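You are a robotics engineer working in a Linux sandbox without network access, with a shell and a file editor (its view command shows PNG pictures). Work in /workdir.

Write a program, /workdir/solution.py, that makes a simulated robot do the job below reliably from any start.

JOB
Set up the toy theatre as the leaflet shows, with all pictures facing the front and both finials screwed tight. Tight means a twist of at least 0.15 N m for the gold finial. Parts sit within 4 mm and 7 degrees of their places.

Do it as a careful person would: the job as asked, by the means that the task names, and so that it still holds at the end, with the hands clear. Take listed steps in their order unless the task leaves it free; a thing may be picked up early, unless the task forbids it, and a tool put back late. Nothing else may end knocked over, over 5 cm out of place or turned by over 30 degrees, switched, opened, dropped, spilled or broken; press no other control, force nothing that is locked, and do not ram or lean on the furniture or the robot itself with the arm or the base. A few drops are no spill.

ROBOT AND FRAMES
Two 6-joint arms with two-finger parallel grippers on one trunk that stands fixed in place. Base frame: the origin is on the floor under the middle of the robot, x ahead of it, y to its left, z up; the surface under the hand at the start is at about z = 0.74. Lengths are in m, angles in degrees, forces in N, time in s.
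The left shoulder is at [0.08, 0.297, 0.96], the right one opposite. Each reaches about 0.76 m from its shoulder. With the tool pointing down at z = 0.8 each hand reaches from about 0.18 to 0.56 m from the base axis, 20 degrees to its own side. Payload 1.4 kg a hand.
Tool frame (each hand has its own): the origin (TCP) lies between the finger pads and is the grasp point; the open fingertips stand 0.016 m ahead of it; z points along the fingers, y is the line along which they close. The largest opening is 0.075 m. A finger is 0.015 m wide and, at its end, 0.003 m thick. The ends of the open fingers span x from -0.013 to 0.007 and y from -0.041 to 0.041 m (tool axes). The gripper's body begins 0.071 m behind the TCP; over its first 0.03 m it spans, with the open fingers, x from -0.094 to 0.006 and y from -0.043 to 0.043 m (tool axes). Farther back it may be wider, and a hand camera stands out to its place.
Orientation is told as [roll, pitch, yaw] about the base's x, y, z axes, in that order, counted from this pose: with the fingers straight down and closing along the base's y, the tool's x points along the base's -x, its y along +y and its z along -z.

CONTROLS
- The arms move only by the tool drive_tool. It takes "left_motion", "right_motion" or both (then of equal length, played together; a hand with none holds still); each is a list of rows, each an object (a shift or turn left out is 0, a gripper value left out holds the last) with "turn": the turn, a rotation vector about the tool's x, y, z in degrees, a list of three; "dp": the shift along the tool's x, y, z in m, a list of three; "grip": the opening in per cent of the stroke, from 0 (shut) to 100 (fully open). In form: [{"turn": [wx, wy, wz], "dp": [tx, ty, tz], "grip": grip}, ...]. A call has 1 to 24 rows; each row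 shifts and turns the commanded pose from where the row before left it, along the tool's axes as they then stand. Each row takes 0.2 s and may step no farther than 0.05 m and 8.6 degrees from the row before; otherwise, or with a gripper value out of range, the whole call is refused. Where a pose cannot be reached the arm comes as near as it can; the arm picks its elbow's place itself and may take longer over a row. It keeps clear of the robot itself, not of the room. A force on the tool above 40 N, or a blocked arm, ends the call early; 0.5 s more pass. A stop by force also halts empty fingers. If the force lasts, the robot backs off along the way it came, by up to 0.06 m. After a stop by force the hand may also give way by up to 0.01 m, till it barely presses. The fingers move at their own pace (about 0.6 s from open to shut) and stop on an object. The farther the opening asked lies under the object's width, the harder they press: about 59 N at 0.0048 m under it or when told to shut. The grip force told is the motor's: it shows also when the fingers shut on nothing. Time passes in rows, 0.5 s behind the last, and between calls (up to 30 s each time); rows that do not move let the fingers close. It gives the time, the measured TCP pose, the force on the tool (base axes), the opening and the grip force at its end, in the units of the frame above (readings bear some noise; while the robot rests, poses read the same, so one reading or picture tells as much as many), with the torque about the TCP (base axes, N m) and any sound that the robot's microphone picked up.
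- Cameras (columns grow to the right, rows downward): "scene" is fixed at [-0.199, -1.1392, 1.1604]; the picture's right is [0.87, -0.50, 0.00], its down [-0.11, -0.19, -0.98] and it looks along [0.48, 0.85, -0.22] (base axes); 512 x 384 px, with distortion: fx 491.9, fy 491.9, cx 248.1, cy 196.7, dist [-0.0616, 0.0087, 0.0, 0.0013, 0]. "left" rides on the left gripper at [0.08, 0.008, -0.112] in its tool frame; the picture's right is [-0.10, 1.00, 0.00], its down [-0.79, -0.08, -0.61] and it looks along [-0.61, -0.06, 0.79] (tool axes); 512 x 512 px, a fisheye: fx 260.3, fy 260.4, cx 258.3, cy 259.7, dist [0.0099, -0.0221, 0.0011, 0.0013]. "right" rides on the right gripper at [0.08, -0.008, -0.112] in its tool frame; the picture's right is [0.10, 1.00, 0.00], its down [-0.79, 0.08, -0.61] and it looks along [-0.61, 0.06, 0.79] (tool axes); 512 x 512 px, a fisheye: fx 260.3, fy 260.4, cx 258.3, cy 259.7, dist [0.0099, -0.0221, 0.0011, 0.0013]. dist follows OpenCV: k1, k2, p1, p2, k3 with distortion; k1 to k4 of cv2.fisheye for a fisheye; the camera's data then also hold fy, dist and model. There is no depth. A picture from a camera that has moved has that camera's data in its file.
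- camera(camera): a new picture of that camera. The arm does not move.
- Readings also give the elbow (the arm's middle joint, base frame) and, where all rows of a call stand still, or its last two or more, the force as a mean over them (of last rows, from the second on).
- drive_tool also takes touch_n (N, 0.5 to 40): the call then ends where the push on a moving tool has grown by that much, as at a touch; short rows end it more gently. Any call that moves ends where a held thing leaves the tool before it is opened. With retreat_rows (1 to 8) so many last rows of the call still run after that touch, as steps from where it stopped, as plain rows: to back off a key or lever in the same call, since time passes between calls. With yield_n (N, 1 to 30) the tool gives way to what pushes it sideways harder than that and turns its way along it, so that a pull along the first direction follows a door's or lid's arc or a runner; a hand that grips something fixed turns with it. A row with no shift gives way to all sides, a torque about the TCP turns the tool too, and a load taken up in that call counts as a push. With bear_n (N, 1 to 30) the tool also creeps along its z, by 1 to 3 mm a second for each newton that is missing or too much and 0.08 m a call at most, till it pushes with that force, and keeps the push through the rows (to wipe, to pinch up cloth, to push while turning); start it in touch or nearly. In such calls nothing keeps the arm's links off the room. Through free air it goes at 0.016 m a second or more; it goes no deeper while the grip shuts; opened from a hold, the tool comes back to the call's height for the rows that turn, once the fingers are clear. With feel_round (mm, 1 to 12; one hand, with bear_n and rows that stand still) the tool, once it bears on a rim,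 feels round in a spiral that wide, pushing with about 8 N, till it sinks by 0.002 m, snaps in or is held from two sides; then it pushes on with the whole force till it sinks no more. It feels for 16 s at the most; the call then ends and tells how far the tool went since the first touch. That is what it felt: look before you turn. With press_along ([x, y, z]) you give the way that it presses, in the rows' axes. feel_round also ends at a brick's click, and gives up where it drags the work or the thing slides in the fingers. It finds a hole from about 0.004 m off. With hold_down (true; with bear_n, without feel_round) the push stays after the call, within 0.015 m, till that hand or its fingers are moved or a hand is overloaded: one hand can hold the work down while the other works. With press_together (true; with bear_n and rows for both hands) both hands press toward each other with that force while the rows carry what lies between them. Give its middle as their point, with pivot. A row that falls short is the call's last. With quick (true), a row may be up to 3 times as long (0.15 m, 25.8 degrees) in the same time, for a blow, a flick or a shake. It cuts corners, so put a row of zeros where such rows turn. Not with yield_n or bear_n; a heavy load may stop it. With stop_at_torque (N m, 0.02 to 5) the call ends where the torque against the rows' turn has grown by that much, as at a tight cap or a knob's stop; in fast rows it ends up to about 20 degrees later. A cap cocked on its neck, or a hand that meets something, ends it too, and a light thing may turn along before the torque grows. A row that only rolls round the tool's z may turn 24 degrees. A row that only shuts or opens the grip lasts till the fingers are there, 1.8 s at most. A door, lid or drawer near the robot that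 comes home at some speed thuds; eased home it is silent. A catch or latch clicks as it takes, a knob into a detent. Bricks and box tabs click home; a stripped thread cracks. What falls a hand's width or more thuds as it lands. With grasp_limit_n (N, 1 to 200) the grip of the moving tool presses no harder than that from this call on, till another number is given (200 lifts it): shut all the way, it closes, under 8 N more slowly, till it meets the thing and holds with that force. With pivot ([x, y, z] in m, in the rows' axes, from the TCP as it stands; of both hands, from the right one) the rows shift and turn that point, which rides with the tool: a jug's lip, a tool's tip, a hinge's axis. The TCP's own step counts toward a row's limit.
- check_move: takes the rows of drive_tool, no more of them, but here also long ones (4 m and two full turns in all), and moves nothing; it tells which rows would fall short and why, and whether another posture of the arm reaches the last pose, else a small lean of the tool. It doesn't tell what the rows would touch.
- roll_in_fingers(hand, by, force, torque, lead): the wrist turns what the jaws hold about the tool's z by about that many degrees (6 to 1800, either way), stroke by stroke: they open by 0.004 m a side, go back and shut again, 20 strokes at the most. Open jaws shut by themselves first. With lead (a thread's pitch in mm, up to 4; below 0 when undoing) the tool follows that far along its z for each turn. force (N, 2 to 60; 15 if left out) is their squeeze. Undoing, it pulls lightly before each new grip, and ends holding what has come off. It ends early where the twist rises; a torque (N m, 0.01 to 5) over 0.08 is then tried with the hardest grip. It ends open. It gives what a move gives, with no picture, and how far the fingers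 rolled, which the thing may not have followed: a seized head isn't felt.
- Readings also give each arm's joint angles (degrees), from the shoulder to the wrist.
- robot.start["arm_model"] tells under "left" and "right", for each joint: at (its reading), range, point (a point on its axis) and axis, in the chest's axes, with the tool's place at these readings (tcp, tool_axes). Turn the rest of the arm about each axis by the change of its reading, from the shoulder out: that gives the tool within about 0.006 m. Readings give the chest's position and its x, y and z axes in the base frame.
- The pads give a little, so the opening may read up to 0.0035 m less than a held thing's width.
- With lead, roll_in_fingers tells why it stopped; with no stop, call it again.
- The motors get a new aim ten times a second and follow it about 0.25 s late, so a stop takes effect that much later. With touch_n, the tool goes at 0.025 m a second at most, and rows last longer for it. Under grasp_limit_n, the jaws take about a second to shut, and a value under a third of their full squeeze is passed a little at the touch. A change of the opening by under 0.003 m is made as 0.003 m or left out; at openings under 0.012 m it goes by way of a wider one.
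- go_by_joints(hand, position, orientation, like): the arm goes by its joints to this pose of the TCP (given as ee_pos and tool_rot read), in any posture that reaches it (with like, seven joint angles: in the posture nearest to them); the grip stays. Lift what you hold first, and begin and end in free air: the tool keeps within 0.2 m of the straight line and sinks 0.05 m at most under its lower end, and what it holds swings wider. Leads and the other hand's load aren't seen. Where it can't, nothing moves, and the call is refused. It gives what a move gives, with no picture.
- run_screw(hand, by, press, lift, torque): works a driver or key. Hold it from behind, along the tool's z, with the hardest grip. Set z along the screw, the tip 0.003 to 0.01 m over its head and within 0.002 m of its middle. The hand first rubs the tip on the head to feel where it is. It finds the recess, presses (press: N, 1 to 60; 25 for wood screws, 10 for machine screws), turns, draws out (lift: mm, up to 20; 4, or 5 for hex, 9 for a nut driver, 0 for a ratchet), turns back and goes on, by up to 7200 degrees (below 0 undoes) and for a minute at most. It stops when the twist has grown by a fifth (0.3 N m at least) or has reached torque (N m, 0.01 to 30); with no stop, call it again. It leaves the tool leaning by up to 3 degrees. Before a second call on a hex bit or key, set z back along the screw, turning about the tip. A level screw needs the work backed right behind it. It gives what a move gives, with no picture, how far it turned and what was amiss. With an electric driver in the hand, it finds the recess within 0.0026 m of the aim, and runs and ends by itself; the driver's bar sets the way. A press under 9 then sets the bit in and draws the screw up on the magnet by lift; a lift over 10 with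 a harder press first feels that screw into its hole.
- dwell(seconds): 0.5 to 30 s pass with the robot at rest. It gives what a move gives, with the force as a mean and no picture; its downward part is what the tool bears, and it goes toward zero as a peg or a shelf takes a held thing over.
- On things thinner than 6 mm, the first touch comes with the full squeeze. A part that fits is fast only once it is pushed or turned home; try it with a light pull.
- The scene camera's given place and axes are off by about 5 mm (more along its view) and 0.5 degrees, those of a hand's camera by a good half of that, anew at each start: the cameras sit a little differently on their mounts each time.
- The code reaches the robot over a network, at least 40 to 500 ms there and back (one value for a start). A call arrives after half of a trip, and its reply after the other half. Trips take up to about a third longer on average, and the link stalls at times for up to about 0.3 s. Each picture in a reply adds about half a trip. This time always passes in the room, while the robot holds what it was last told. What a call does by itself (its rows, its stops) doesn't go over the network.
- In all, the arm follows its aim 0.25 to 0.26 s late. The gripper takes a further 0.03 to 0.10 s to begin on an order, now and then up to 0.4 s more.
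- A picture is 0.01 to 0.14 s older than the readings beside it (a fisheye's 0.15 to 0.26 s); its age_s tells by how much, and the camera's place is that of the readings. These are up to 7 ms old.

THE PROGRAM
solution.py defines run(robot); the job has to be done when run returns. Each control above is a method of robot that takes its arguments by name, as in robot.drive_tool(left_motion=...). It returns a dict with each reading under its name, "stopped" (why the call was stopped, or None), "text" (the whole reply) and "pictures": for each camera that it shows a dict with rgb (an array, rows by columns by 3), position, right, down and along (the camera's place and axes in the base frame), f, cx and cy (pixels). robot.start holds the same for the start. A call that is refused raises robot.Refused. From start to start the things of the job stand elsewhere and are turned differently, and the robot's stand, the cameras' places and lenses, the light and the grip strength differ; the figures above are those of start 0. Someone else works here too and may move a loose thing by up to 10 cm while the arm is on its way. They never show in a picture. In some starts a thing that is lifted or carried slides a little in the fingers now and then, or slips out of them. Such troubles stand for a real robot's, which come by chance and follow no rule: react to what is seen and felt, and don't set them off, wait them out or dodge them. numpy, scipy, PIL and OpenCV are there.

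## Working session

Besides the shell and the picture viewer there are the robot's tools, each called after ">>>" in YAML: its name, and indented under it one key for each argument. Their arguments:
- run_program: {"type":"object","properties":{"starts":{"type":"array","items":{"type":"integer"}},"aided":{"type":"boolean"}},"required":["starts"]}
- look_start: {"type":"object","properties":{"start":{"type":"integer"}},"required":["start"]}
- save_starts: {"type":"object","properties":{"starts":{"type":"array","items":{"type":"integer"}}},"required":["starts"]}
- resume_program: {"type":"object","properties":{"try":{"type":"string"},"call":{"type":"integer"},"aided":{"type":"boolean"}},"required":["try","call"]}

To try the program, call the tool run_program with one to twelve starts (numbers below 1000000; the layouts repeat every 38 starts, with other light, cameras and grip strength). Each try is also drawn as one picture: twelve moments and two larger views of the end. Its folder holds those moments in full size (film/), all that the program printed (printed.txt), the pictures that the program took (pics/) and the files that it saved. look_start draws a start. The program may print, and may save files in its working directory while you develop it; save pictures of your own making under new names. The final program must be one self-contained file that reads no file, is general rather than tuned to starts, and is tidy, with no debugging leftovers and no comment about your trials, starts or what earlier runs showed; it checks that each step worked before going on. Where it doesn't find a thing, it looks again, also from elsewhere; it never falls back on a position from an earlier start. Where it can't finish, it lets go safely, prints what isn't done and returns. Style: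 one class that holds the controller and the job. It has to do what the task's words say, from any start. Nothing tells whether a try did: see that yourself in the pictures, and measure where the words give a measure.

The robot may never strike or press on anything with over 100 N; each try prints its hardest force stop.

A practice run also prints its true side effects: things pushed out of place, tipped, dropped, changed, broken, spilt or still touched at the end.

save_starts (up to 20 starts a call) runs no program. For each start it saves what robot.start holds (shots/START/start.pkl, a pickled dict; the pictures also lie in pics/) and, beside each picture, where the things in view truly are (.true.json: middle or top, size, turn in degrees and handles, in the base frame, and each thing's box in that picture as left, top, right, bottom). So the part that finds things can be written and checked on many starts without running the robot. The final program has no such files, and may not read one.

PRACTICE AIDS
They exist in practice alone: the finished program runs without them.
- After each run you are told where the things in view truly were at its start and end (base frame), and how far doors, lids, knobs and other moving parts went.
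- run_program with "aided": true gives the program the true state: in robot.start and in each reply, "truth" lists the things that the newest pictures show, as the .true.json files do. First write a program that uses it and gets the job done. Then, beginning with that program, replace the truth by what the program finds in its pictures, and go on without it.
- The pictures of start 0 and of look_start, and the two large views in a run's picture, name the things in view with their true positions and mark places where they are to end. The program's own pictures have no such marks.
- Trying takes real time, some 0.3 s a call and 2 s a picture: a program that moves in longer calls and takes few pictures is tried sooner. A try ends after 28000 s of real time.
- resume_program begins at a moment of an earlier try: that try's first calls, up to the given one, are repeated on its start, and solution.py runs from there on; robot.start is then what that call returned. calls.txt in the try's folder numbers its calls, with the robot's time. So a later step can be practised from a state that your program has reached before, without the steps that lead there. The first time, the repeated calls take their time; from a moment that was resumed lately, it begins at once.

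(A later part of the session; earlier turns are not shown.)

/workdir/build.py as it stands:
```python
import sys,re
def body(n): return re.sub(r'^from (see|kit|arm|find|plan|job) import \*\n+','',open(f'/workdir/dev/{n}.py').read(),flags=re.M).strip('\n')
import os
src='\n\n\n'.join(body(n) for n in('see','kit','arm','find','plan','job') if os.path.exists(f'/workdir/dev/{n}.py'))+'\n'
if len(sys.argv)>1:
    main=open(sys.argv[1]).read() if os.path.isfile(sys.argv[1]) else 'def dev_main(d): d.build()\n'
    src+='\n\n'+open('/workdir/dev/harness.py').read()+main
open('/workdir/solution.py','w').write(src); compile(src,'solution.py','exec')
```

```bash
cd /workdir && wc -l dev/*.py build.py && cat dev/see.py
```

```text
  192 dev/arm.py
   98 dev/base.py
   23 dev/dbg.py
   92 dev/find.py
   71 dev/harness.py
  266 dev/job.py
  127 dev/kit.py
   50 dev/mfit.py
   34 dev/quick.py
  386 dev/see.py
    9 dev/truth.py
   50 dev/vis.py
    8 build.py
 1406 total
import time
from types import SimpleNamespace as Thing

import cv2
import numpy as np
from scipy import ndimage
from scipy.sparse.csgraph import dijkstra
from scipy.spatial import cKDTree
from scipy.spatial.distance import cdist
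from scipy.spatial.transform import Rotation

MM, DEG = 1e-3, np.pi / 180
X, Y, Z = np.eye(3)
TABLE_HEIGHT = 0.74


# ---------------------------------------------------------------- poses

def spin(vectors):
    """The rotation matrices of rotation vectors."""
    vectors = np.asarray(vectors, float)
    if vectors.ndim == 1:
        return cv2.Rodrigues(vectors)[0]
    return Rotation.from_rotvec(vectors.reshape(-1, 3)).as_matrix().reshape(*vectors.shape, 3)


def spin_of(matrices):
    return Rotation.from_matrix(matrices.reshape(-1, 3, 3)).as_rotvec().reshape(matrices.shape[:-1])


def pose(place=(0, 0, 0), axes=np.eye(3)):
    result = np.zeros((*np.broadcast_shapes(np.shape(place)[:-1], axes.shape[:-2]), 4, 4))
    result[..., :3, :3], result[..., :3, 3], result[..., 3, 3] = axes, place, 1
    return result


def inverse(poses):
    axes = np.swapaxes(poses[..., :3, :3], -1, -2)
    return pose(-(axes @ poses[..., :3, 3:])[..., 0], axes)


def apply(poses, points):
    shift = poses[..., :3, 3] if poses.ndim == 2 else poses[..., None, :3, 3]
    return np.asarray(points, float) @ np.swapaxes(poses[..., :3, :3], -1, -2) + shift


def nudge(poses, twists):
    """The poses shifted and turned in their own axes."""
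    return poses @ pose(twists[..., :3], spin(twists[..., 3:]))


def twist_to(poses, goals):
    steps = inverse(poses) @ goals
    return np.concatenate([steps[..., :3, 3], spin_of(steps[..., :3, :3])], -1)


def turned(vector):
    return pose(axes=spin(vector))


def length(vectors):
    return np.linalg.norm(vectors, axis=-1)


def unit(vectors):
    return vectors / (length(vectors)[..., None] + 1e-12)


def spread(shift, turn):
    """A pose's uncertainty from standard deviations in mm and degrees."""
    return np.diag(np.r_[np.ones(3) * shift * MM, np.ones(3) * turn * DEG])


# ---------------------------------------------------------------- solids

PAINTS = {  # as they look where the board is an even grey of 135
    'unknown': (128, 128, 128), 'table': (185, 160, 126), 'board': (135, 135, 135), 'wood': (197, 147, 103),
    'rack': (91, 64, 38), 'hole': (19, 10, 5), 'ply': (165, 138, 100), 'hand': (36, 33, 31), 'red': (140, 38, 39),
    'gold': (153, 120, 48), 'steel': (120, 118, 115), 'green': (56, 72, 25), 'purple': (43, 27, 59),
    'orange': (120, 61, 9), 'pine': (18, 47, 22), 'teal': (19, 67, 61), 'bark': (39, 18, 7), 'rock': (61, 56, 50),
    'wall': (107, 101, 92), 'dusk': (87, 64, 63), 'night': (35, 36, 72),
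}
PAINT = {name: index for index, name in enumerate(PAINTS)}


def triangulate(outline):
    """Index triples that cover a simple polygon."""
    def turn(a, b, c):
        return (b[0] - a[0]) * (c[..., 1] - a[1]) - (b[1] - a[1]) * (c[..., 0] - a[0])
    left = list(range(len(outline)))
    if cv2.contourArea(outline.astype(np.float32), True) < 0:
        left.reverse()
    triples = []
    while len(left) > 2:
        for k in range(len(left)):
            ear = [left[k - 2], left[k - 1], left[k]]
            a, b, c = outline[ear]
            rest = outline[[i for i in left if i not in ear]].reshape(-1, 2)
            if turn(a, b, c) > 0 and not ((turn(a, b, rest) >= 0) & (turn(b, c, rest) >= 0)
                                          & (turn(c, a, rest) >= 0)).any():
                break
        triples.append(ear)
        left.remove(ear[1])
    return triples


def loft(first, second, paint, caps=None, outline=None, exact=True):
    """A solid between two rings of points (mm); its edges are measured in pictures only if exact."""
    first, second = np.array(first, float) * MM, np.array(second, float) * MM
    count = len(first)
    fan = triangulate(outline) if outline is not None else [(0, k, k + 1) for k in range(1, count - 1)]
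    after = np.roll(np.arange(count), -1)
    faces = np.concatenate([first[np.array(fan)], second[np.array(fan)],
                            np.stack([first, first[after], second[after]], 1),
                            np.stack([first, second[after], second], 1)])
    caps = caps or (paint, paint)
    paints = np.repeat([PAINT[caps[0]], PAINT[caps[1]], PAINT[paint]], [len(fan), len(fan), 2 * count])
    edges = np.concatenate([np.stack(pair, 1) for pair in
                            ((first, first[after]), (second, second[after]), (first, second))])
    return faces, paints, edges if exact else edges[:0]


def prism(outline, axis, low, high, paint, caps=None, exact=True):
    outline = np.array(outline, float).reshape(-1, 2)
    return loft(np.insert(outline, axis, low, 1), np.insert(outline, axis, high, 1), paint, caps, outline, exact)


def box(xs, ys, zs, paint, top=None, exact=True):
    return prism([(xs[0], ys[0]), (xs[1], ys[0]), (xs[1], ys[1]), (xs[0], ys[1])], 2, *zs, paint,
                 (paint, top or paint), exact)


def ring(radius, z, middle=(0, 0), sides=16):
    angles = np.arange(sides) * 2 * np.pi / sides
    return np.c_[middle[0] + radius * np.cos(angles), middle[1] + radius * np.sin(angles), np.full(sides, z)]


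def thin_out(points, pitch):
    """Indices that keep one point in each cell of a grid."""
    return np.sort(np.unique(np.round(points / pitch) @ 4099.0 ** np.arange(points.shape[1]), return_index=True)[1])


def shape(*solids, pitch=2.5 * MM):
    """Joins solids into a model: faces, points with directions along the edges, and points all over its skin."""
    faces, paints, edges = (np.concatenate(each) for each in zip(*solids))
    counts = np.maximum(1, np.round(length(edges[:, 1] - edges[:, 0]) / pitch)).astype(int)
    share = np.concatenate([(np.arange(n) + 0.5) / n for n in counts] + [[]])[:, None]
    edges = np.repeat(edges, counts, 0)
    points = edges[:, 0] * (1 - share) + edges[:, 1] * share
    areas = length(np.cross(faces[:, 1] - faces[:, 0], faces[:, 2] - faces[:, 0])) / 2
    corners = np.repeat(faces, np.ceil(areas / (1.5 * MM) ** 2).astype(int) * (areas < 0.02), 0)
    mixes = np.random.default_rng(0).dirichlet((1, 1, 1), len(corners))
    skin = np.r_[faces.reshape(-1, 3), points, np.einsum('ni,nij->nj', mixes, corners)]
    middle = (skin.min(0) + skin.max(0)) / 2
    return Thing(faces=faces, paints=paints, points=points, runs=unit(edges[:, 1] - edges[:, 0]),
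                 skin=skin[thin_out(skin, 2.5 * MM)], middle=middle, radius=length(skin - middle).max())


def cast(origin, rays, faces):
    """The nearest face (-1: none) and its distance along each ray."""
    corners = faces - origin
    walls = np.cross(corners, np.roll(corners, -1, 1))
    volume = np.sum(corners[:, 0] * walls[:, 1], 1)
    walls = (walls * np.sign(volume)[:, None, None]).astype(np.float32)
    nearest, depth = np.full(len(rays), -1), np.full(len(rays), 9.0)
    for start in range(0, len(rays), 2000):
        some = rays[start:start + 2000].astype(np.float32)
        inside = (some @ walls[:, 0].T > 0) & (some @ walls[:, 1].T >= 0) & (some @ walls[:, 2].T >= 0)
        ray, face = np.divmod(np.flatnonzero(inside), len(faces))
        far = np.abs(volume[face]) / np.sum(some[ray] * walls[face].sum(1), 1)
        order = np.argsort(-far)
        nearest[start + ray[order]], depth[start + ray[order]] = face[order], far[order]
    return nearest, depth


# ---------------------------------------------------------------- frames and pictures

def frame(name, parent, place, model=None):
    """A node of the scene: its pose in its parent's axes, and what it looks like."""
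    return Thing(name=name, parent=parent, pose=place, model=model)


def world(node):
    return node.pose if node.parent is None else world(node.parent) @ node.pose


def attach(node, parent):
    node.parent, node.pose = parent, inverse(world(parent)) @ world(node)


def frozen(node):
    return frame(node.name, None, world(node), node.model)


def spread_about(node, shift, turn, axes=np.eye(3)):
    """A node's uncertainty along these world axes, turning about its middle."""
    local = world(node)[:3, :3].T @ axes
    return np.block([[local, np.cross(node.model.middle, local.T).T], [0 * local, local]]) @ spread(shift, turn)


def tone(rgb):
    """Two hues that shading doesn't change, and the brightness."""
    red, green, blue = np.moveaxis(np.log(np.maximum(rgb, 0) + 12.0), -1, 0)
    return np.stack([red - green, blue - green, 0.2 * (red + green + blue)], -1)


TONES = tone(np.array(list(PAINTS.values()), float))


def make_view(picture, eye, blinds=()):
    """A picture taken from the frame 'eye', with its colours balanced on the grey of the board."""
    view = Thing(eye=eye, blinds=list(blinds), rgb=cv2.GaussianBlur(picture['rgb'].astype(np.float32), (0, 0), 0.6),
                 focal=np.array([picture['f'], picture['fy']]), centre=np.array([picture['cx'], picture['cy']]),
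                 lens=np.r_[picture['dist'][3::-1], 1.0])
    spots = np.mgrid[0.2:0.72:0.015, -0.5:0.5:0.015, TABLE_HEIGHT:1].reshape(3, -1).T
    pixels = project(view, spots)
    colours = sample(view.rgb, pixels[None])[0][in_picture(view, pixels, 20)]
    greys = colours[(colours.max(1) < 1.22 * colours.min(1)) & (colours.min(1) > 70)]
    if len(greys) > 40:
        view.rgb *= 135 / np.median(greys, 0)
    return view


def to_pixels(view, points):
    """Pixels of points given in the camera's axes (fisheye)."""
    radius = np.hypot(points[..., 0], points[..., 1]) + 1e-12
    angle = np.arctan2(radius, points[..., 2])
    return points[..., :2] * (angle * np.polyval(view.lens, angle ** 2) / radius)[..., None] * view.focal + view.centre


def project(view, points):
    return to_pixels(view, apply(inverse(world(view.eye)), points))


def to_rays(view, pixels):
    """World directions of pixels."""
    flat = (pixels - view.centre) / view.focal
    radius = np.linalg.norm(flat, axis=-1, keepdims=True)
    angle = radius
    for _ in range(6):
        angle = radius / np.polyval(view.lens, np.minimum(angle, 1.4) ** 2)
    return np.concatenate([unit(flat) * np.sin(angle), np.cos(angle)], -1) @ world(view.eye)[:3, :3].T


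def in_picture(view, pixels, margin=4):
    return ((pixels > margin) & (pixels < np.array(view.rgb.shape[1::-1]) - 1 - margin)).all(-1) & (
        np.linalg.norm(pixels - view.centre, axis=-1) < 1.08 * view.focal[0] - margin)


def sample(image, pixels):
    pixels = pixels.astype(np.float32)
    return cv2.remap(image, pixels[..., 0], pixels[..., 1], cv2.INTER_CUBIC, borderMode=cv2.BORDER_REPLICATE)


def look_along(view, pixels, nodes):
    """What the model shows at these pixels: the index of the node (-1: none), the paint and the distance."""
    origin, rays = world(view.eye)[:3, 3], to_rays(view, pixels)
    owners, paints, depths = np.full(len(rays), -1), np.full(len(rays), PAINT['unknown']), np.full(len(rays), 9.0)
    for index, node in enumerate(nodes + view.blinds):
        place = world(node)
        middle = apply(place, node.model.middle) - origin
        some = np.flatnonzero(middle @ middle - np.maximum(rays @ middle, 0) ** 2 < node.model.radius ** 2)
        if len(some):
            face, depth = cast(origin, rays[some], apply(place, node.model.faces))
            nearer = depth < depths[some]
            some = some[nearer]
            owners[some], paints[some], depths[some] = index, node.model.paints[face[nearer]], depth[nearer]
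    return owners, paints, depths


def outlines(view, nodes, wanted):
    """The visible points of the wanted nodes' edges at which two different paints meet."""
    found = []
    for node in wanted:
        points = apply(inverse(world(view.eye)) @ world(node), node.model.points)
        runs = node.model.runs @ (inverse(world(view.eye)) @ world(node))[:3, :3].T
        pixels = to_pixels(view, points)
        along = to_pixels(view, points + MM * runs) - pixels
        keep = np.flatnonzero(in_picture(view, pixels) & (np.linalg.norm(along, axis=1) > 0.12))
        found.append((np.full(len(keep), [n is node for n in nodes].index(True)), node.model.points[keep],
                      pixels[keep], unit(along[keep, ::-1] * (1, -1)), np.linalg.norm(points[keep], axis=1)))
    owner, points, pixels, normals, depth = (np.concatenate(each) for each in zip(*found))
    owners, paints, depths = (each.reshape(2, -1) for each in
                              look_along(view, np.r_[pixels - 0.6 * normals, pixels + 0.6 * normals], nodes))
    own = (owners == owner) & (np.abs(depths - depth) < 0.006 + 0.03 * depth)
    hidden = (depths < depth - 0.003) & ~own
    keep = np.flatnonzero(own.any(0) & ~hidden.any(0) & (paints[0] != paints[1]))
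    keep = keep[thin_out(np.c_[pixels[keep] / 2.5, paints[:, keep].T], 1)]
    return Thing(view=view, owner=owner[keep], points=points[keep], pixels=pixels[keep], normals=normals[keep],
                 paints=paints[:, keep], nodes=nodes)


def find_steps(marks, reach, most=5):
    """Searches the picture across each outline point for steps in colour like the expected one."""
    offsets = np.arange(-reach - 2, reach + 2.1, 0.5)
    lines = marks.pixels[:, None] + offsets[:, None] * marks.normals[:, None]
    along = marks.normals[:, None, ::-1] * (1, -1)
    colours = sum(sample(marks.view.rgb, lines + side * along) for side in (-1, 0, 1)) / 3
    light = np.maximum(colours, 0) ** 1.5
    slope = light[:, 4:-2] - light[:, 2:-4]
    slope = np.linalg.norm(slope - 0.6 * slope.mean(-1, keepdims=True), axis=-1)
    before, here, after = slope[:, :-2], slope[:, 1:-1], slope[:, 2:]
    peak = (here > before) & (here >= after)
    places = offsets[4:-4] + 0.25 * peak * (after - before) / (2 * here - before - after + 1e-9)
    tones = tone(colours)
    seen = tones[:, 7:-1] - tones[:, 1:-7]
    expected = (TONES[marks.paints[1]] - TONES[marks.paints[0]])[:, None]
    size = np.linalg.norm(seen, axis=-1)
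    alike = np.clip(np.sum(unit(seen) * unit(expected), -1), 0, 1) ** 2
    alike[(marks.paints == PAINT['unknown']).any(0)] = 0.5
    enough = np.clip(0.3 * np.linalg.norm(expected, axis=-1), 0.08, 0.3)
    merit = peak * alike * size ** 2 / (size ** 2 + enough ** 2) * in_picture(marks.view, lines[:, 4:-4], 1)
    best = np.argsort(-merit, 1)[:, :most]
    return np.take_along_axis(places, best, 1), np.take_along_axis(merit, best, 1)


def offsets_of(all_marks):
    """How far across its edge each outline point now lies from where it was marked (pixels)."""
    result = []
    for marks in all_marks:
        back = inverse(world(marks.view.eye))
        poses = np.array([back @ world(node) for node in marks.nodes])[marks.owner]
        points = np.einsum('nij,nj->ni', poses[:, :3, :3], marks.points) + poses[:, :3, 3]
        result.append(np.sum((to_pixels(marks.view, points) - marks.pixels) * marks.normals, 1))
    return np.concatenate(result)


def fit(views, nodes, wanted, free, rounds=3):
    """Moves the free frames, given as (node, uncertainty), till the wanted nodes' outlines lie on the pictures' edges.

    Returns for each wanted node the number of its outline points and the share of them that was found."""
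    starts = [node.pose for node, _ in free]
    ends = np.cumsum([doubt.shape[1] for _, doubt in free])

    def place(values):
        for (node, doubt), start, some in zip(free, starts, np.split(values, ends[:-1])):
            node.pose = nudge(start, doubt @ some)

    values, unity = np.zeros(ends[-1]), np.eye(ends[-1])
    chance = np.random.default_rng(0)
    covariance = unity
    for round_ in range(rounds):
        all_marks = [outlines(view, nodes, wanted) for view in views]
        owner = np.concatenate([marks.owner for marks in all_marks])
        found = np.zeros(len(owner), bool)
        if len(owner) == 0:
            break
        slopes = []
        for step in unity:
            place(values + 0.01 * step)
            slopes.append(offsets_of(all_marks) / 0.01)
        slopes = np.array(slopes).T
        doubt = np.linalg.norm(slopes, axis=1) * 0.25 ** round_
        reach = int(np.clip(2.5 * np.percentile(doubt, 85), 3, 45))
        steps, merits = (np.concatenate(each) for each in zip(*(find_steps(marks, reach) for marks in all_marks
                                                                if len(marks.owner))))

        def settle(change, widths):
            for width in widths:
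                misses = steps - (slopes @ change)[:, None]
                weights = merits * np.exp(-0.5 * (misses / width) ** 2)
                total = weights.sum(1)
                trust = total / (total + 0.1) * np.minimum(1, total + 0.3) / (2 * width) ** 2
                normal = slopes.T @ (trust[:, None] * slopes) + unity
                pull = slopes.T @ (trust * np.sum(weights * misses, 1) / (total + 1e-9))
                change = change + np.linalg.solve(normal, pull - values - change)
            return weights.max(1).sum() - np.sum((values + change) ** 2), change, normal, misses

        tries = [(0 * values, reach / 2), (0 * values, 1.5)]
        if round_ == 0 and reach > 4:
            guesses = chance.normal(size=(1500, len(values)))
            some = chance.permutation(len(steps))[:300]
            misses = steps[some] - (guesses @ slopes[some].T)[..., None]
            worth = np.max(merits[some] * np.exp(-0.5 * (misses / (reach / 8 + 1)) ** 2), -1).sum(1)
            tries += [(guess, reach / 8 + 1) for guess in guesses[np.argsort(-worth)[:10]]]
        _, change, normal, misses = max((settle(guess, np.geomspace(width, 0.8, 12)) for guess, width in tries),
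                                        key=lambda each: each[0])
        values, covariance = values + change, np.linalg.inv(normal)
        place(values)
        found = ((np.abs(misses) < 1.2) & (merits > 0.15)).any(1)
    by_view = np.split(found, np.cumsum([len(marks.owner) for marks in all_marks])[:-1])
    mine = {node.name: owner == [n is node for n in nodes].index(True) for node in wanted}
    return Thing(count={name: int(own.sum()) for name, own in mine.items()},
                 share={name: float(found[own].sum() / max(1, own.sum())) for name, own in mine.items()},
                 by_view=[(len(some), some.sum() / max(1, len(some))) for some in by_view],
                 covariance=covariance, values=values)
```

```bash
cd /workdir && cat dev/kit.py dev/arm.py dev/find.py
```

```text
from see import *


# ---------------------------------------------------------------- the kit (mm)
# Stage axes: origin in the middle of its top, x away from the audience, y to the audience's left, z up.
# The board's axes are those that the stage has where it is delivered.

SLOTS = {  # the slot in the stage (x, y, length) and the rack on the board (x, y)
    'flower bank': ((-50, 0, 84), (-137, 250)),
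    'creature': ((-26, -2, 52), (-83, 250)),
    'pine tree': ((-2, -72, 20), (-27, 200)),
    'oak tree': ((-2, 58, 28), (-27, 300)),
    'tower': ((22, -42, 38), (-30, -285)),
    'mountain': ((46, 0, 110), (31, 250)),
    'night sky': ((70, 0, 140), (89, 250)),
}
POST_HOLES = {'left post': (-70, 100), 'right post': (-70, -100)}


def around(middle, half):
    return middle - half, middle + half


def stage_model():
    openings = [(x, y, 2.2, length / 2) for (x, y, length), _ in SLOTS.values()]
    openings += [(x, y, 5.1, 5.1) for x, y in POST_HOLES.values()]
    return shape(box((-84, 84), (-114, 114), (-18, 0), 'red', 'wood'),
                 *[box(around(x, a), around(y, b), (0, 0.02), 'hole') for x, y, a, b in openings])


def board_model():
    solids = [box((-175, 125), (-380, 380), (-24, -18), 'board')]
    solids += [box((-85, 35), around(y, 4), (-18, 0), 'rack', 'wood') for y in (-374, 374)]
    for (_, _, length), (x, y) in SLOTS.values():
        solids += [box(around(x, 8), around(y, length / 2 + 8), (-18, -8), 'rack', 'wood'),
                   box(around(x, 2.4), around(y, length / 2), (-8, -7.98), 'hole')]
    for y in (-230, -320):
        solids += [box(around(75, 11), around(y, 11), (-18, -6), 'rack', 'wood'),
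                   box(around(75, 5.1), around(y, 5.1), (-6, -5.98), 'hole')]
    solids += [box(around(x, 6), (-181, -162), (-18, 2), 'rack', 'wood') for x in (-95, 45)]
    return shape(*solids, pitch=4 * MM)


def table_model():
    return shape(box((-230, 600), (-800, 800), (-50, -24), 'table', exact=False))


def mirrored(*half):
    """A whole outline from the y, z pairs of its left half."""
    half = np.reshape(half, (-1, 2))
    return np.r_[half, (half[::-1] * (-1, 1))[half[::-1, 0] != 0]]


CUTOUTS = {  # painted patches as y, z pairs from the middle of the tab's lower edge
    'flower bank': [('green', (70, 10, 69, 22, 65, 30, 56, 35, 47, 33, 40.5, 26, 35, 29.5, 26, 31, 18, 29, 13, 24.5,
                               7, 28, 0, 29, -8, 28, -14, 24.5, -19, 30, -28, 32, -36, 30, -41, 27, -46, 34, -55, 37,
                               -64, 33, -69, 23, -70, 10))],
    'creature': [('ply', (21, 17, 21.5, 34.5, 27, 37, 30, 44, 29.5, 52, 24, 57, 28, 63, 34, 64, 34, 72, 44, 73, 45.5, 79,
                          30, 87.5, 26.5, 88, 22, 99, 18.5, 88, 15, 85, 12, 77, 6, 85, -4, 88.5, -18, 89, -14.5, 75, -9, 73.5,
                          -9, 66, -14.5, 66, -17, 62, -30.5, 66, -26.5, 77, -28.5, 86, -37.5, 90, -45, 86, -47.5, 78, -37, 60,
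                          -30, 55, -29.5, 44, -24, 35, -21, 17)),
                 ('bark', mirrored(37, 10, 32, 17)),
                 ('teal', (19, 17, 21, 34.5, 10.5, 34.5, 12, 17)),
                 ('teal', (25, 41, 25, 55, -17, 56, -18, 60.5, -29, 62, -33, 68, -38.5, 68, -34, 59, -25, 55, -29, 48, -28, 41,
                           -23, 35.5, -23.5, 29, -19.5, 17, -12, 17, -12, 23, -6.5, 31, -7, 34.5, -16, 35.5, -5, 40, 12, 42)),
                 ('purple', (11.5, 56, 10.5, 71, 5, 83, -5, 87, -17, 88, -13, 76, -8, 74, -7.5, 56))],
    'pine tree': [('pine', mirrored(22.5, 28, 13, 48.3, 19.5, 48.3, 10.5, 68, 15.5, 68, 0, 107)),
                  ('bark', mirrored(15, 10, 6, 16, 6, 28))],
    'oak tree': [('orange', mirrored(0, 60, 9, 62.5, 21, 61, 30, 65.5, 34.5, 76, 33, 84, 29.5, 89, 29, 97, 24, 103.5,
                                     15, 106.5, 9, 112.5, 0, 115)),
                 ('bark', mirrored(20, 10, 9.5, 17, 7, 40, 9, 62))],
    'tower': [('rock', mirrored(27, 10, 23, 23, 14, 33)), ('wall', mirrored(14, 33, 14, 92)),
              ('red', mirrored(19, 92, 0, 127))],
    'mountain': [('purple', (90, 10, 90, 45, 72, 62, 56, 50, 30, 78, 8, 60, -18, 90, -50, 54, -69, 72, -90, 50, -90, 10))],
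    'night sky': [('dusk', mirrored(92, 10, 92, 75)), ('night', mirrored(92, 75, 92, 138))],
}


def cutout_model(name):
    """Origin in the middle of the tab's lower edge; the picture faces -x."""
    half = SLOTS[name][0][2] / 2 - 0.3
    patches = [('ply', mirrored(half - 1.5, 0, half, 1.5, half, 10))] + CUTOUTS[name]
    return shape(*[prism(outline, 0, -2 - 0.01 * layer, 2 - 0.01 * layer, 'ply', (paint, 'ply'))
                   for layer, (paint, outline) in enumerate(patches)])


def post_model(side):
    """Origin under the peg; the curtain is flush with the front and points to the middle of the stage."""
    curtain = np.array([(8, 13), (20.5, 13), (18.3, 40), (12.7, 61), (31.7, 121), (33.6, 146.5), (8, 146.5)])
    return shape(box((-8, 8), (-8, 8), (12, 146.5), 'gold'), box((-4.8, 4.8), (-4.8, 4.8), (0, 12), 'ply'),
                 loft(ring(3, 146.5, sides=8), ring(3, 165, sides=8), 'steel'),
                 prism(curtain * (-side, 1), 0, -8, -4, 'red'))


def arch_model():
    """Origin under the bar, midway between its holes; the fascia faces -x."""
    ys = np.linspace(0, 114, 13)
    hem = np.c_[ys, -11 - 5 * np.abs(np.sin(ys * np.pi / 38))]
    return shape(box((-10, 10), (-114, 114), (0, 8), 'red'),
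                 prism(mirrored(*hem.ravel(), 114, 8, 62, 8, 40, 15, 20, 28, 0, 33), 0, -14, -10, 'red'),
                 prism(ring(12.5, 0, (0, 13))[:, :2], 0, -14.02, -9.98, 'unknown', exact=False),
                 *[loft(ring(3.3, -0.02, (0, y), 8), ring(3.3, 8.02, (0, y), 8), 'hole') for y in (-100, 100)])


def finial_model():
    """Origin in the middle of its foot."""
    profile = [(12, 0), (12, 12), (5.5, 15.5), (8, 20.5), (4.4, 26)]
    return shape(*[loft(ring(*low), ring(*high), 'gold') for low, high in zip(profile, profile[1:])], pitch=2 * MM)


def make_parts():
    """The parts in the order of the leaflet, with their usual places on the board and their places on the stage."""
    def part(name, kind, model, homes, place, ups):
        return Thing(name=name, kind=kind, model=model, homes=homes, place=place, ups=ups, parent=None, pose=None, done=False)

    def at(*place, turn=0):
        return pose(np.array(place) * MM, spin(turn * DEG * Z))

    parts = [part(name, 'cutout', cutout_model(name), [at(*rack, -18)], at(x, y, -10), [-X, X])
             for name, ((x, y, _), rack) in SLOTS.items()]
    parts += [part(name, 'post', post_model(np.sign(y)), [at(75, -275 + 45 * np.sign(y), -18)], at(x, y, -12),
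                   [-X, X, -np.sign(y) * Y]) for name, (x, y) in POST_HOLES.items()]
    parts += [part('arch', 'arch', arch_model(), [at(-25, -172, 2, turn=-90)], at(-70, 0, 134.5),
                   [spin(tilt * DEG * Y) @ Z for tilt in (-35, -90, 90, 150)])]
    parts += [part(name.replace('post', 'finial'), 'finial', finial_model(), [], at(x, y, 142.5), [Z])
              for name, (x, y) in POST_HOLES.items()]
    return parts
from kit import *


# ---------------------------------------------------------------- the arms

UPPER_ARM, FOREARM, FOREARM_BEND, WRIST = 0.264, np.hypot(0.245, 0.06), np.arctan2(0.06, 0.245), 0.074
TOOL_FROM_WRIST = np.array([0.044, 0, 0.1663])
JOINT_RANGES = DEG * np.array([(-140, -88, 2, -88, -88, -118), (140, 118, 175, 88, 88, 118)])
JOINT_LEVERS = np.array([0.5, 0.5, 0.45, 0.3, 0.25, 0.15])
TOOL_DOWN = np.diag([-1.0, 1, -1])
# A finger's sections (mm): z, y of its inner and its outer face, x of its slanted edge
FINGER = np.array([(16, 0, 2.5, -5), (5, 0, 4.6, -15), (-6, 0, 6.3, -23), (-20, 0.8, 11, -36), (-34, 2, 17, -60),
                   (-48, 3, 23, -94), (-58, 3, 24, -94)])


def to_joints(hand, tools):
    """The joint angles for tool poses, and how far they stay from the arm's limits (negative: out of reach)."""
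    wrist = tools[..., :3, 3] - tools[..., :3, :3] @ TOOL_FROM_WRIST - hand.shoulder
    swing = np.arctan2(wrist[..., 1], wrist[..., 0])
    local = spin(-swing[..., None] * Z) @ tools[..., :3, :3]
    pitch = np.arctan2(local[..., 0, 2], local[..., 2, 2])
    local = spin(-pitch[..., None] * Y) @ local
    out, up = length(wrist[..., :2]) - 0.02 - WRIST * np.sin(pitch), wrist[..., 2] - WRIST * np.cos(pitch)
    span = np.hypot(out, up)
    bend = np.arccos(np.clip((span ** 2 - UPPER_ARM ** 2 - FOREARM ** 2) / (2 * UPPER_ARM * FOREARM), -1, 1))
    lean = np.arctan2(out, up) - np.arctan2(FOREARM * np.sin(bend), UPPER_ARM + FOREARM * np.cos(bend))
    joints = np.stack([swing, lean, bend + FOREARM_BEND, (pitch - lean - bend - FOREARM_BEND + np.pi) % (2 * np.pi) - np.pi,
                       np.arctan2(local[..., 1, 2], local[..., 2, 2]), np.arctan2(local[..., 0, 1], local[..., 0, 0])], -1)
    spare = np.minimum(joints - JOINT_RANGES[0], JOINT_RANGES[1] - joints).min(-1)
    return joints, np.minimum(spare, 10 * (UPPER_ARM + FOREARM - span))


def to_links(hand, joints):
    """The tool's pose at these joint angles, and each joint's place and axis."""
    axes = np.array([Z, Y, Y, Y, -X, -Z])
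    steps = np.array([hand.shoulder, 0.02 * X, UPPER_ARM * Z, (-0.06, 0, 0.245), WRIST * Z, 0 * Z])
    link, places, directions = np.eye(4), [], []
    for k in range(6):
        link = link @ pose(steps[k], spin(joints[..., k, None] * axes[k]))
        places.append(link[..., :3, 3])
        directions.append(link[..., :3, :3] @ axes[k])
    return Thing(tool=link @ pose(TOOL_FROM_WRIST), places=np.stack(places, -2), axes=np.stack(directions, -2))


def error_effects(hand, joints):
    """How each unknown of the arm's calibration shifts and turns the tool, in the tool's axes."""
    links = to_links(hand, joints)
    tip, axes = links.tool[..., None, :3, 3], links.tool[..., :3, :3]
    masses = np.concatenate([links.places[..., 2:5, :], apply(links.tool, [(-0.04, 0, -0.1)]).reshape(tip.shape)], -2)
    levers = np.cross(masses[..., None, :, :] - links.places[..., :, None, :], -Z)
    beyond = np.array([(1, 1, 1, 1), (1, 1, 1, 1), (0, 1, 1, 1), (0, 0, 1, 1), (0, 0, 0, 1), (0, 0, 0, 1)])
    loads = np.einsum('...jmk,...jk,jm->...j', levers, links.axes, beyond * (1, 0.7, 0.3, 0.7)) / (1, 0.8, 0.4, 0.1, 0.05, 0.02)
    each = np.concatenate([np.cross(links.axes, tip - links.places) @ axes, links.axes @ axes], -1)
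    stand = np.concatenate([np.concatenate([axes, 0 * axes], -1),
                            np.concatenate([np.cross(np.eye(3), tip - (0.45, 0, 0.75)) @ axes, axes], -1)], -2)
    effects = [each * factor[..., None] for factor in (joints ** 0, joints ** 0, loads, np.tanh(8 * loads))]
    return np.swapaxes(np.concatenate(effects + [stand, 0 * each + np.eye(6)], -2), -1, -2)


# The unknowns: each joint's passing play, offset, sag and play under load; the arm's stand; the tool's mount
ERROR_SIZES = np.r_[np.outer([0.35, 0.8, 0.5, 0.4], [1, 0.6, 0.6, 1, 1.3, 1.5]).ravel() * DEG, np.diag(spread((10, 10, 4), (0.3, 0.3, 1.2))),
                    np.diag(spread(1.5, 1.7))]


def true_tool(hand, joints):
    return nudge(to_links(hand, joints).tool, error_effects(hand, joints) @ hand.errors)


def joints_for(hand, tools):
    """The joint readings at which the tool truly has these poses, and how far they stay from the limits."""
    joints, spare = to_joints(hand, tools)
    for _ in range(2):
        errors = error_effects(hand, joints) @ hand.errors
        joints, spare = to_joints(hand, tools @ inverse(nudge(np.eye(4), errors)))
    return joints, spare


def tool_doubt(hand):
    """The uncertainty of the tool's true pose, as a matrix root."""
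    effects = error_effects(hand, hand.joints)
    return np.linalg.cholesky(effects @ hand.doubts @ effects.T)


def learn_errors(hand, root, values, covariance):
    """Kalman step: a picture moved the tool by root @ values and left this share of its uncertainty."""
    gain = hand.doubts @ np.linalg.solve(root, error_effects(hand, hand.joints)).T
    hand.errors = hand.errors + gain @ values
    hand.doubts = hand.doubts - gain @ (np.eye(6) - covariance) @ gain.T


def forget_play(hand, travel):
    """The joints' play changes as they move."""
    kept = np.r_[np.full(6, 0.95 * np.exp(-travel / 0.5)), np.full(len(ERROR_SIZES) - 6, 0.9998)]
    hand.errors = hand.errors * kept
    hand.doubts = hand.doubts * np.outer(kept, kept) + np.diag((1 - kept ** 2) * ERROR_SIZES ** 2)


def finger_model(side):
    rings = [np.array([(6, inner, z), (6, outer, z), (back, outer, z), (back, inner, z)]) * (1, side, 1)
             for z, inner, outer, back in FINGER]
    return shape(*[loft(first, second, 'hand', exact=second[0, 2] > -50) for first, second in zip(rings, rings[1:])])


def palm_model():
    return shape(box((-94, 7), (-45, 45), (-80, -56), 'hand', exact=False),
                 box((68, 92), (-18, 18), (-140, -122), 'hand', exact=False),
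                 loft(ring(30, -80, (-44, 0), 8), ring(34, -270, (-44, 0), 8), 'hand', exact=False))


def make_hand(name, start):
    side = 1 if name == 'left' else -1
    tool = frame(name + ' hand', None, np.eye(4), palm_model())
    hand = Thing(name=name, side=side, shoulder=np.add(start['chest position'], (0.06, 0.3 * side, 0)), tool=tool,
                 fingers=[frame(f'{name} finger {k}', tool, np.eye(4), finger_model(k)) for k in (1, -1)],
                 errors=0 * ERROR_SIZES, doubts=np.diag(ERROR_SIZES ** 2), joints=None, held=None)
    take_readings(hand, start)
    hand.eye = frame(name + ' camera', tool, inverse(hand.read) @ camera_pose(start['pictures'][name]))
    return hand


def camera_pose(picture):
    return pose(picture['position'], Rotation.from_matrix(np.c_[picture['right'], picture['down'], picture['along']]).as_matrix())


def take_readings(hand, reply):
    axes = Rotation.from_euler('xyz', reply[hand.name + '_tool_rot'], degrees=True).as_matrix() @ TOOL_DOWN
    hand.read, hand.opening = pose(reply[hand.name + '_ee_pos'], axes), reply[hand.name + '_width']
    hand.force, hand.torque = np.array(reply[hand.name + '_wrist_force']), np.array(reply[hand.name + '_ft_torque'])
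    joints = to_joints(hand, hand.read)[0]
    if hand.joints is not None and length(joints - hand.joints) > 0.2 * DEG:
        forget_play(hand, length(joints - hand.joints))
    hand.joints, hand.tool.pose = joints, true_tool(hand, joints)
    for finger, side in zip(hand.fingers, (1, -1)):
        finger.pose = pose(side * hand.opening / 2 * Y)


# ---------------------------------------------------------------- room to move

def finger_balls():
    """Balls (x, y, z, radius) that fill a finger."""
    balls, z = [], 13.8
    while z > -56:
        outer, back = (np.interp(-z, -FINGER[:, 0], FINGER[:, column]) for column in (2, 3))
        radius = max(2.2, 0.55 * outer)
        ends = 6 - 0.8 * radius, back + 0.8 * radius
        balls += [(x, outer / 2, z, radius) for x in np.linspace(*ends, int((ends[0] - ends[1]) / (1.7 * radius)) + 2)]
        z -= 1.7 * radius
    return np.array(balls) * MM


FINGER_BALLS = finger_balls()
PALM_BALLS = MM * np.array([(x, y, -70, 14) for x in np.linspace(-83, -4, 5) for y in np.linspace(-34, 34, 5)]
                           + [(-44, 0, z, 32) for z in (-105, -135, -165, -195)] + [(-84, 0, -93, 19)]
                           + [(x, 0, -114, 9) for x in (0, 20, 40, 58)] + [(80, y, -112, 18) for y in (-10, 10)])


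def gripper_balls(opening, load=()):
    """Balls that fill the gripper and the points that it carries, in the tool's axes."""
    finger = FINGER_BALLS + (0, opening / 2, 0, 0)
    load = np.reshape(load, (-1, 3))
    load = load[thin_out(load, 7 * MM)]
    return np.r_[finger, finger * (1, -1, 1, 1), PALM_BALLS, np.c_[load, np.full(len(load), 1 * MM)]]


def arm_balls(hand, joints, tools, gripper):
    """The middles and the radii of balls that fill the gripper and its arm."""
    links = to_links(hand, joints)
    elbow, bend, wrist = (links.places[:, k] for k in (2, 3, 4))
    arm = [wrist + 0.045 * links.axes[:, 4], (wrist + bend) / 2] + [bend + share * (elbow - bend) for share in np.linspace(0, 1, 6)]
    return np.concatenate([apply(tools, gripper[:, :3]), np.stack(arm, 1)], 1), np.r_[gripper[:, 3], 0.036, 0.038, [0.05] * 6]


def gaps_between(middles, radii, other):
    """For each set of balls, its least distance from another arm's balls."""
    others, sizes = other[0][0], other[1]
    gaps = np.full(len(middles), 1.0)
    for k in np.flatnonzero(cKDTree(others).query(middles, distance_upper_bound=0.16)[0].min(1) < 1):
        gaps[k] = (cdist(middles[k], others) - radii[:, None] - sizes).min()
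    return gaps


def gaps_in(room, middles, radii):
    """For each set of balls, its least distance from the things, the table, the leaflet and the robot's trunk."""
    x, y, z = np.moveaxis(apply(inverse(room.board), middles), -1, 0)
    floor = np.where((np.abs(x + 0.025) < 0.152) & (np.abs(y) < 0.382), -0.018, -0.024)
    leaflet = np.maximum.reduce([0.175 + 0.25 * z - x, np.abs(y) - 0.31, z - 0.26])
    trunk = np.maximum(middles[..., 0] - 0.11, np.abs(middles[..., 1]) - 0.2)
    gaps = np.minimum.reduce([z - floor, leaflet, trunk]) - radii
    for some in (radii <= 0.015, radii > 0.015):
        near = room.things.query(middles[:, some], distance_upper_bound=radii[some].max() + 0.025)[0]
        gaps[:, some] = np.minimum(gaps[:, some], near - radii[some])
    return np.minimum(gaps.min(1), 0.025)
from arm import *


# ---------------------------------------------------------------- searching pictures

def likeness(colours, paints):
    """How much the colours look like these paints, from 0 to 1; shade and sheen count less than hue."""
    miss, tones = tone(colours) - TONES[paints], TONES[paints]
    vivid, ray = length(tones[..., :2]), unit(tones[..., :2] + 1e-6)
    paler = np.sum(miss[..., :2] * ray, -1) / (0.05 + 0.22 * vivid)
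    other = (miss[..., 0] * ray[..., 1] - miss[..., 1] * ray[..., 0]) / (0.05 + 0.07 * vivid)
    return (1 + (paler ** 2 + other ** 2 + (miss[..., 2] / 0.35) ** 2) / 6) ** -3 * (paints != PAINT['unknown'])


def resting(model, up):
    """The model's pose with this side up, its middle over the origin and its lowest point at height 0."""
    axes = Rotation.align_vectors([Z], [up])[0].as_matrix()
    skin = model.skin @ axes.T
    return pose(-np.r_[(axes @ model.middle)[:2], skin[:, 2].min()], axes)


def stencil(model, rest):
    """Points that are seen from above on the resting model, their paints, and points on the floor around it."""
    skin = apply(rest, model.skin)
    pitch = max(2 * MM, np.sqrt(np.prod(np.ptp(skin, axis=0)[:2]) / 160))
    low, high = skin.min(0) - 3 * pitch, skin.max(0) + 3 * pitch
    grid = np.mgrid[low[0]:high[0]:pitch, low[1]:high[1]:pitch, 0:1].reshape(3, -1).T
    rays = unit(grid - 2 * Z)
    face, depth = cast(2 * Z, rays, apply(rest, model.faces))
    apart = cKDTree(skin[:, :2]).query(grid[:, :2])[0]
    rim = grid[(face < 0) & (apart > 5 * MM) & (apart < 5 * MM + 1.2 * pitch)]
    return (2 * Z + rays * depth[:, None])[face >= 0], model.paints[face[face >= 0]], rim[::len(rim) // 40 + 1]


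def suggest(view, nodes, model, ups, turns, most):
    """Poses at which the model, lying on the known things, would explain colours that these don't explain."""
    grid = np.mgrid[0:view.rgb.shape[0]:2, 0:view.rgb.shape[1]:2].transpose(1, 2, 0)[..., ::-1] + 0.0
    colours, origin = view.rgb[::2, ::2], world(view.eye)[:3, 3]
    _, behind, depths = (each.reshape(grid.shape[:2]) for each in look_along(view, grid.reshape(-1, 2), nodes))
    explained = np.max([likeness(colours, np.roll(behind, step, axis)) for step in (-1, 1) for axis in (0, 1)], 0)
    floors = origin + to_rays(view, grid) * depths[..., None]
    clear = in_picture(view, grid) & (behind != PAINT['hand']) & (depths < 0.7)
    own = np.unique(model.paints)
    evidence = np.stack([(likeness(colours, paint) - explained) * clear for paint in own] + [0 * explained])
    evidence[own.size] = -np.maximum(evidence[np.flatnonzero(own != PAINT['board'])].max(0), 0)
    evidence = ndimage.gaussian_filter(evidence, (0, 0.8, 0.8))
    evidence[:, [0, -1]] = evidence[:, :, [0, -1]] = 0
    scored = []
    for up in ups:
        rest = resting(model, up)
        points, paints, rim = stencil(model, rest)
        layers = np.r_[np.searchsorted(own, paints), np.full(len(rim), own.size)]
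        weights = np.r_[np.full(len(points), 1 / len(points)), np.full(len(rim), 0.8 / len(rim))]
        main = np.bincount(layers[:len(points)], paints != PAINT['board']).argmax()
        anchors = points[layers[:len(points)] == main]
        anchors = anchors[len(anchors) // 8::len(anchors) // 4 + 1]
        pitch = max(3 * MM, model.radius / 16)
        seeds = floors[(evidence[main] > 0.25) & (floors[..., 2] < TABLE_HEIGHT + 0.035)]
        seeds = seeds[thin_out(seeds[:, :2], pitch)][:, None]
        seeds = seeds + (origin - seeds) * anchors[:, 2:] / (origin[2] - seeds[..., 2:])
        for turn in turns if len(seeds) else ():
            middles = (seeds - anchors @ spin(turn * Z).T).reshape(-1, 3)
            poses = pose(middles[thin_out(middles, pitch)], spin(turn * Z))
            cells = to_pixels(view, apply(inverse(world(view.eye)) @ poses, np.r_[points, rim])) / 2
            cells = np.clip(np.round(cells).astype(int), 0, np.array(grid.shape[1::-1]) - 1)
            scores = evidence[layers, cells[..., 1], cells[..., 0]] @ weights
            scored += [(scores[k], id(up), poses[k] @ rest) for k in np.argsort(-scores)[:4] if scores[k] > 0.1]
    chosen = []
    for score, kind, place in sorted(scored, key=lambda each: -each[0]):
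        if len(chosen) < most and not any(kind == other and alike(model, place, taken) for _, other, taken in chosen):
            chosen.append((score, kind, place))
    return [(score, place) for score, _, place in chosen]


def alike(model, first, second):
    corners = model.skin[::40]
    return length(apply(first, corners) - apply(second, corners)).mean() < 0.3 * model.radius + 0.015


def agreement(views, nodes, node):
    """How much of the node the pictures should show, and how well the colours there match its paints."""
    seen, matches = [], []
    for view in views:
        pixels = project(view, apply(world(node), node.model.skin[::3]))
        pixels = pixels[thin_out(pixels, 3)]
        inside = pixels[in_picture(view, pixels)]
        owners, paints, _ = look_along(view, inside, nodes)
        own = (owners == [each is node for each in nodes].index(True)) & (paints != PAINT['unknown'])
        seen.append(own.sum() / len(pixels))
        if own.any():
            matches.append(likeness(sample(view.rgb, inside[None, own])[0], paints[own]))
    return max(seen), np.concatenate(matches).mean() if matches else 0.0
```

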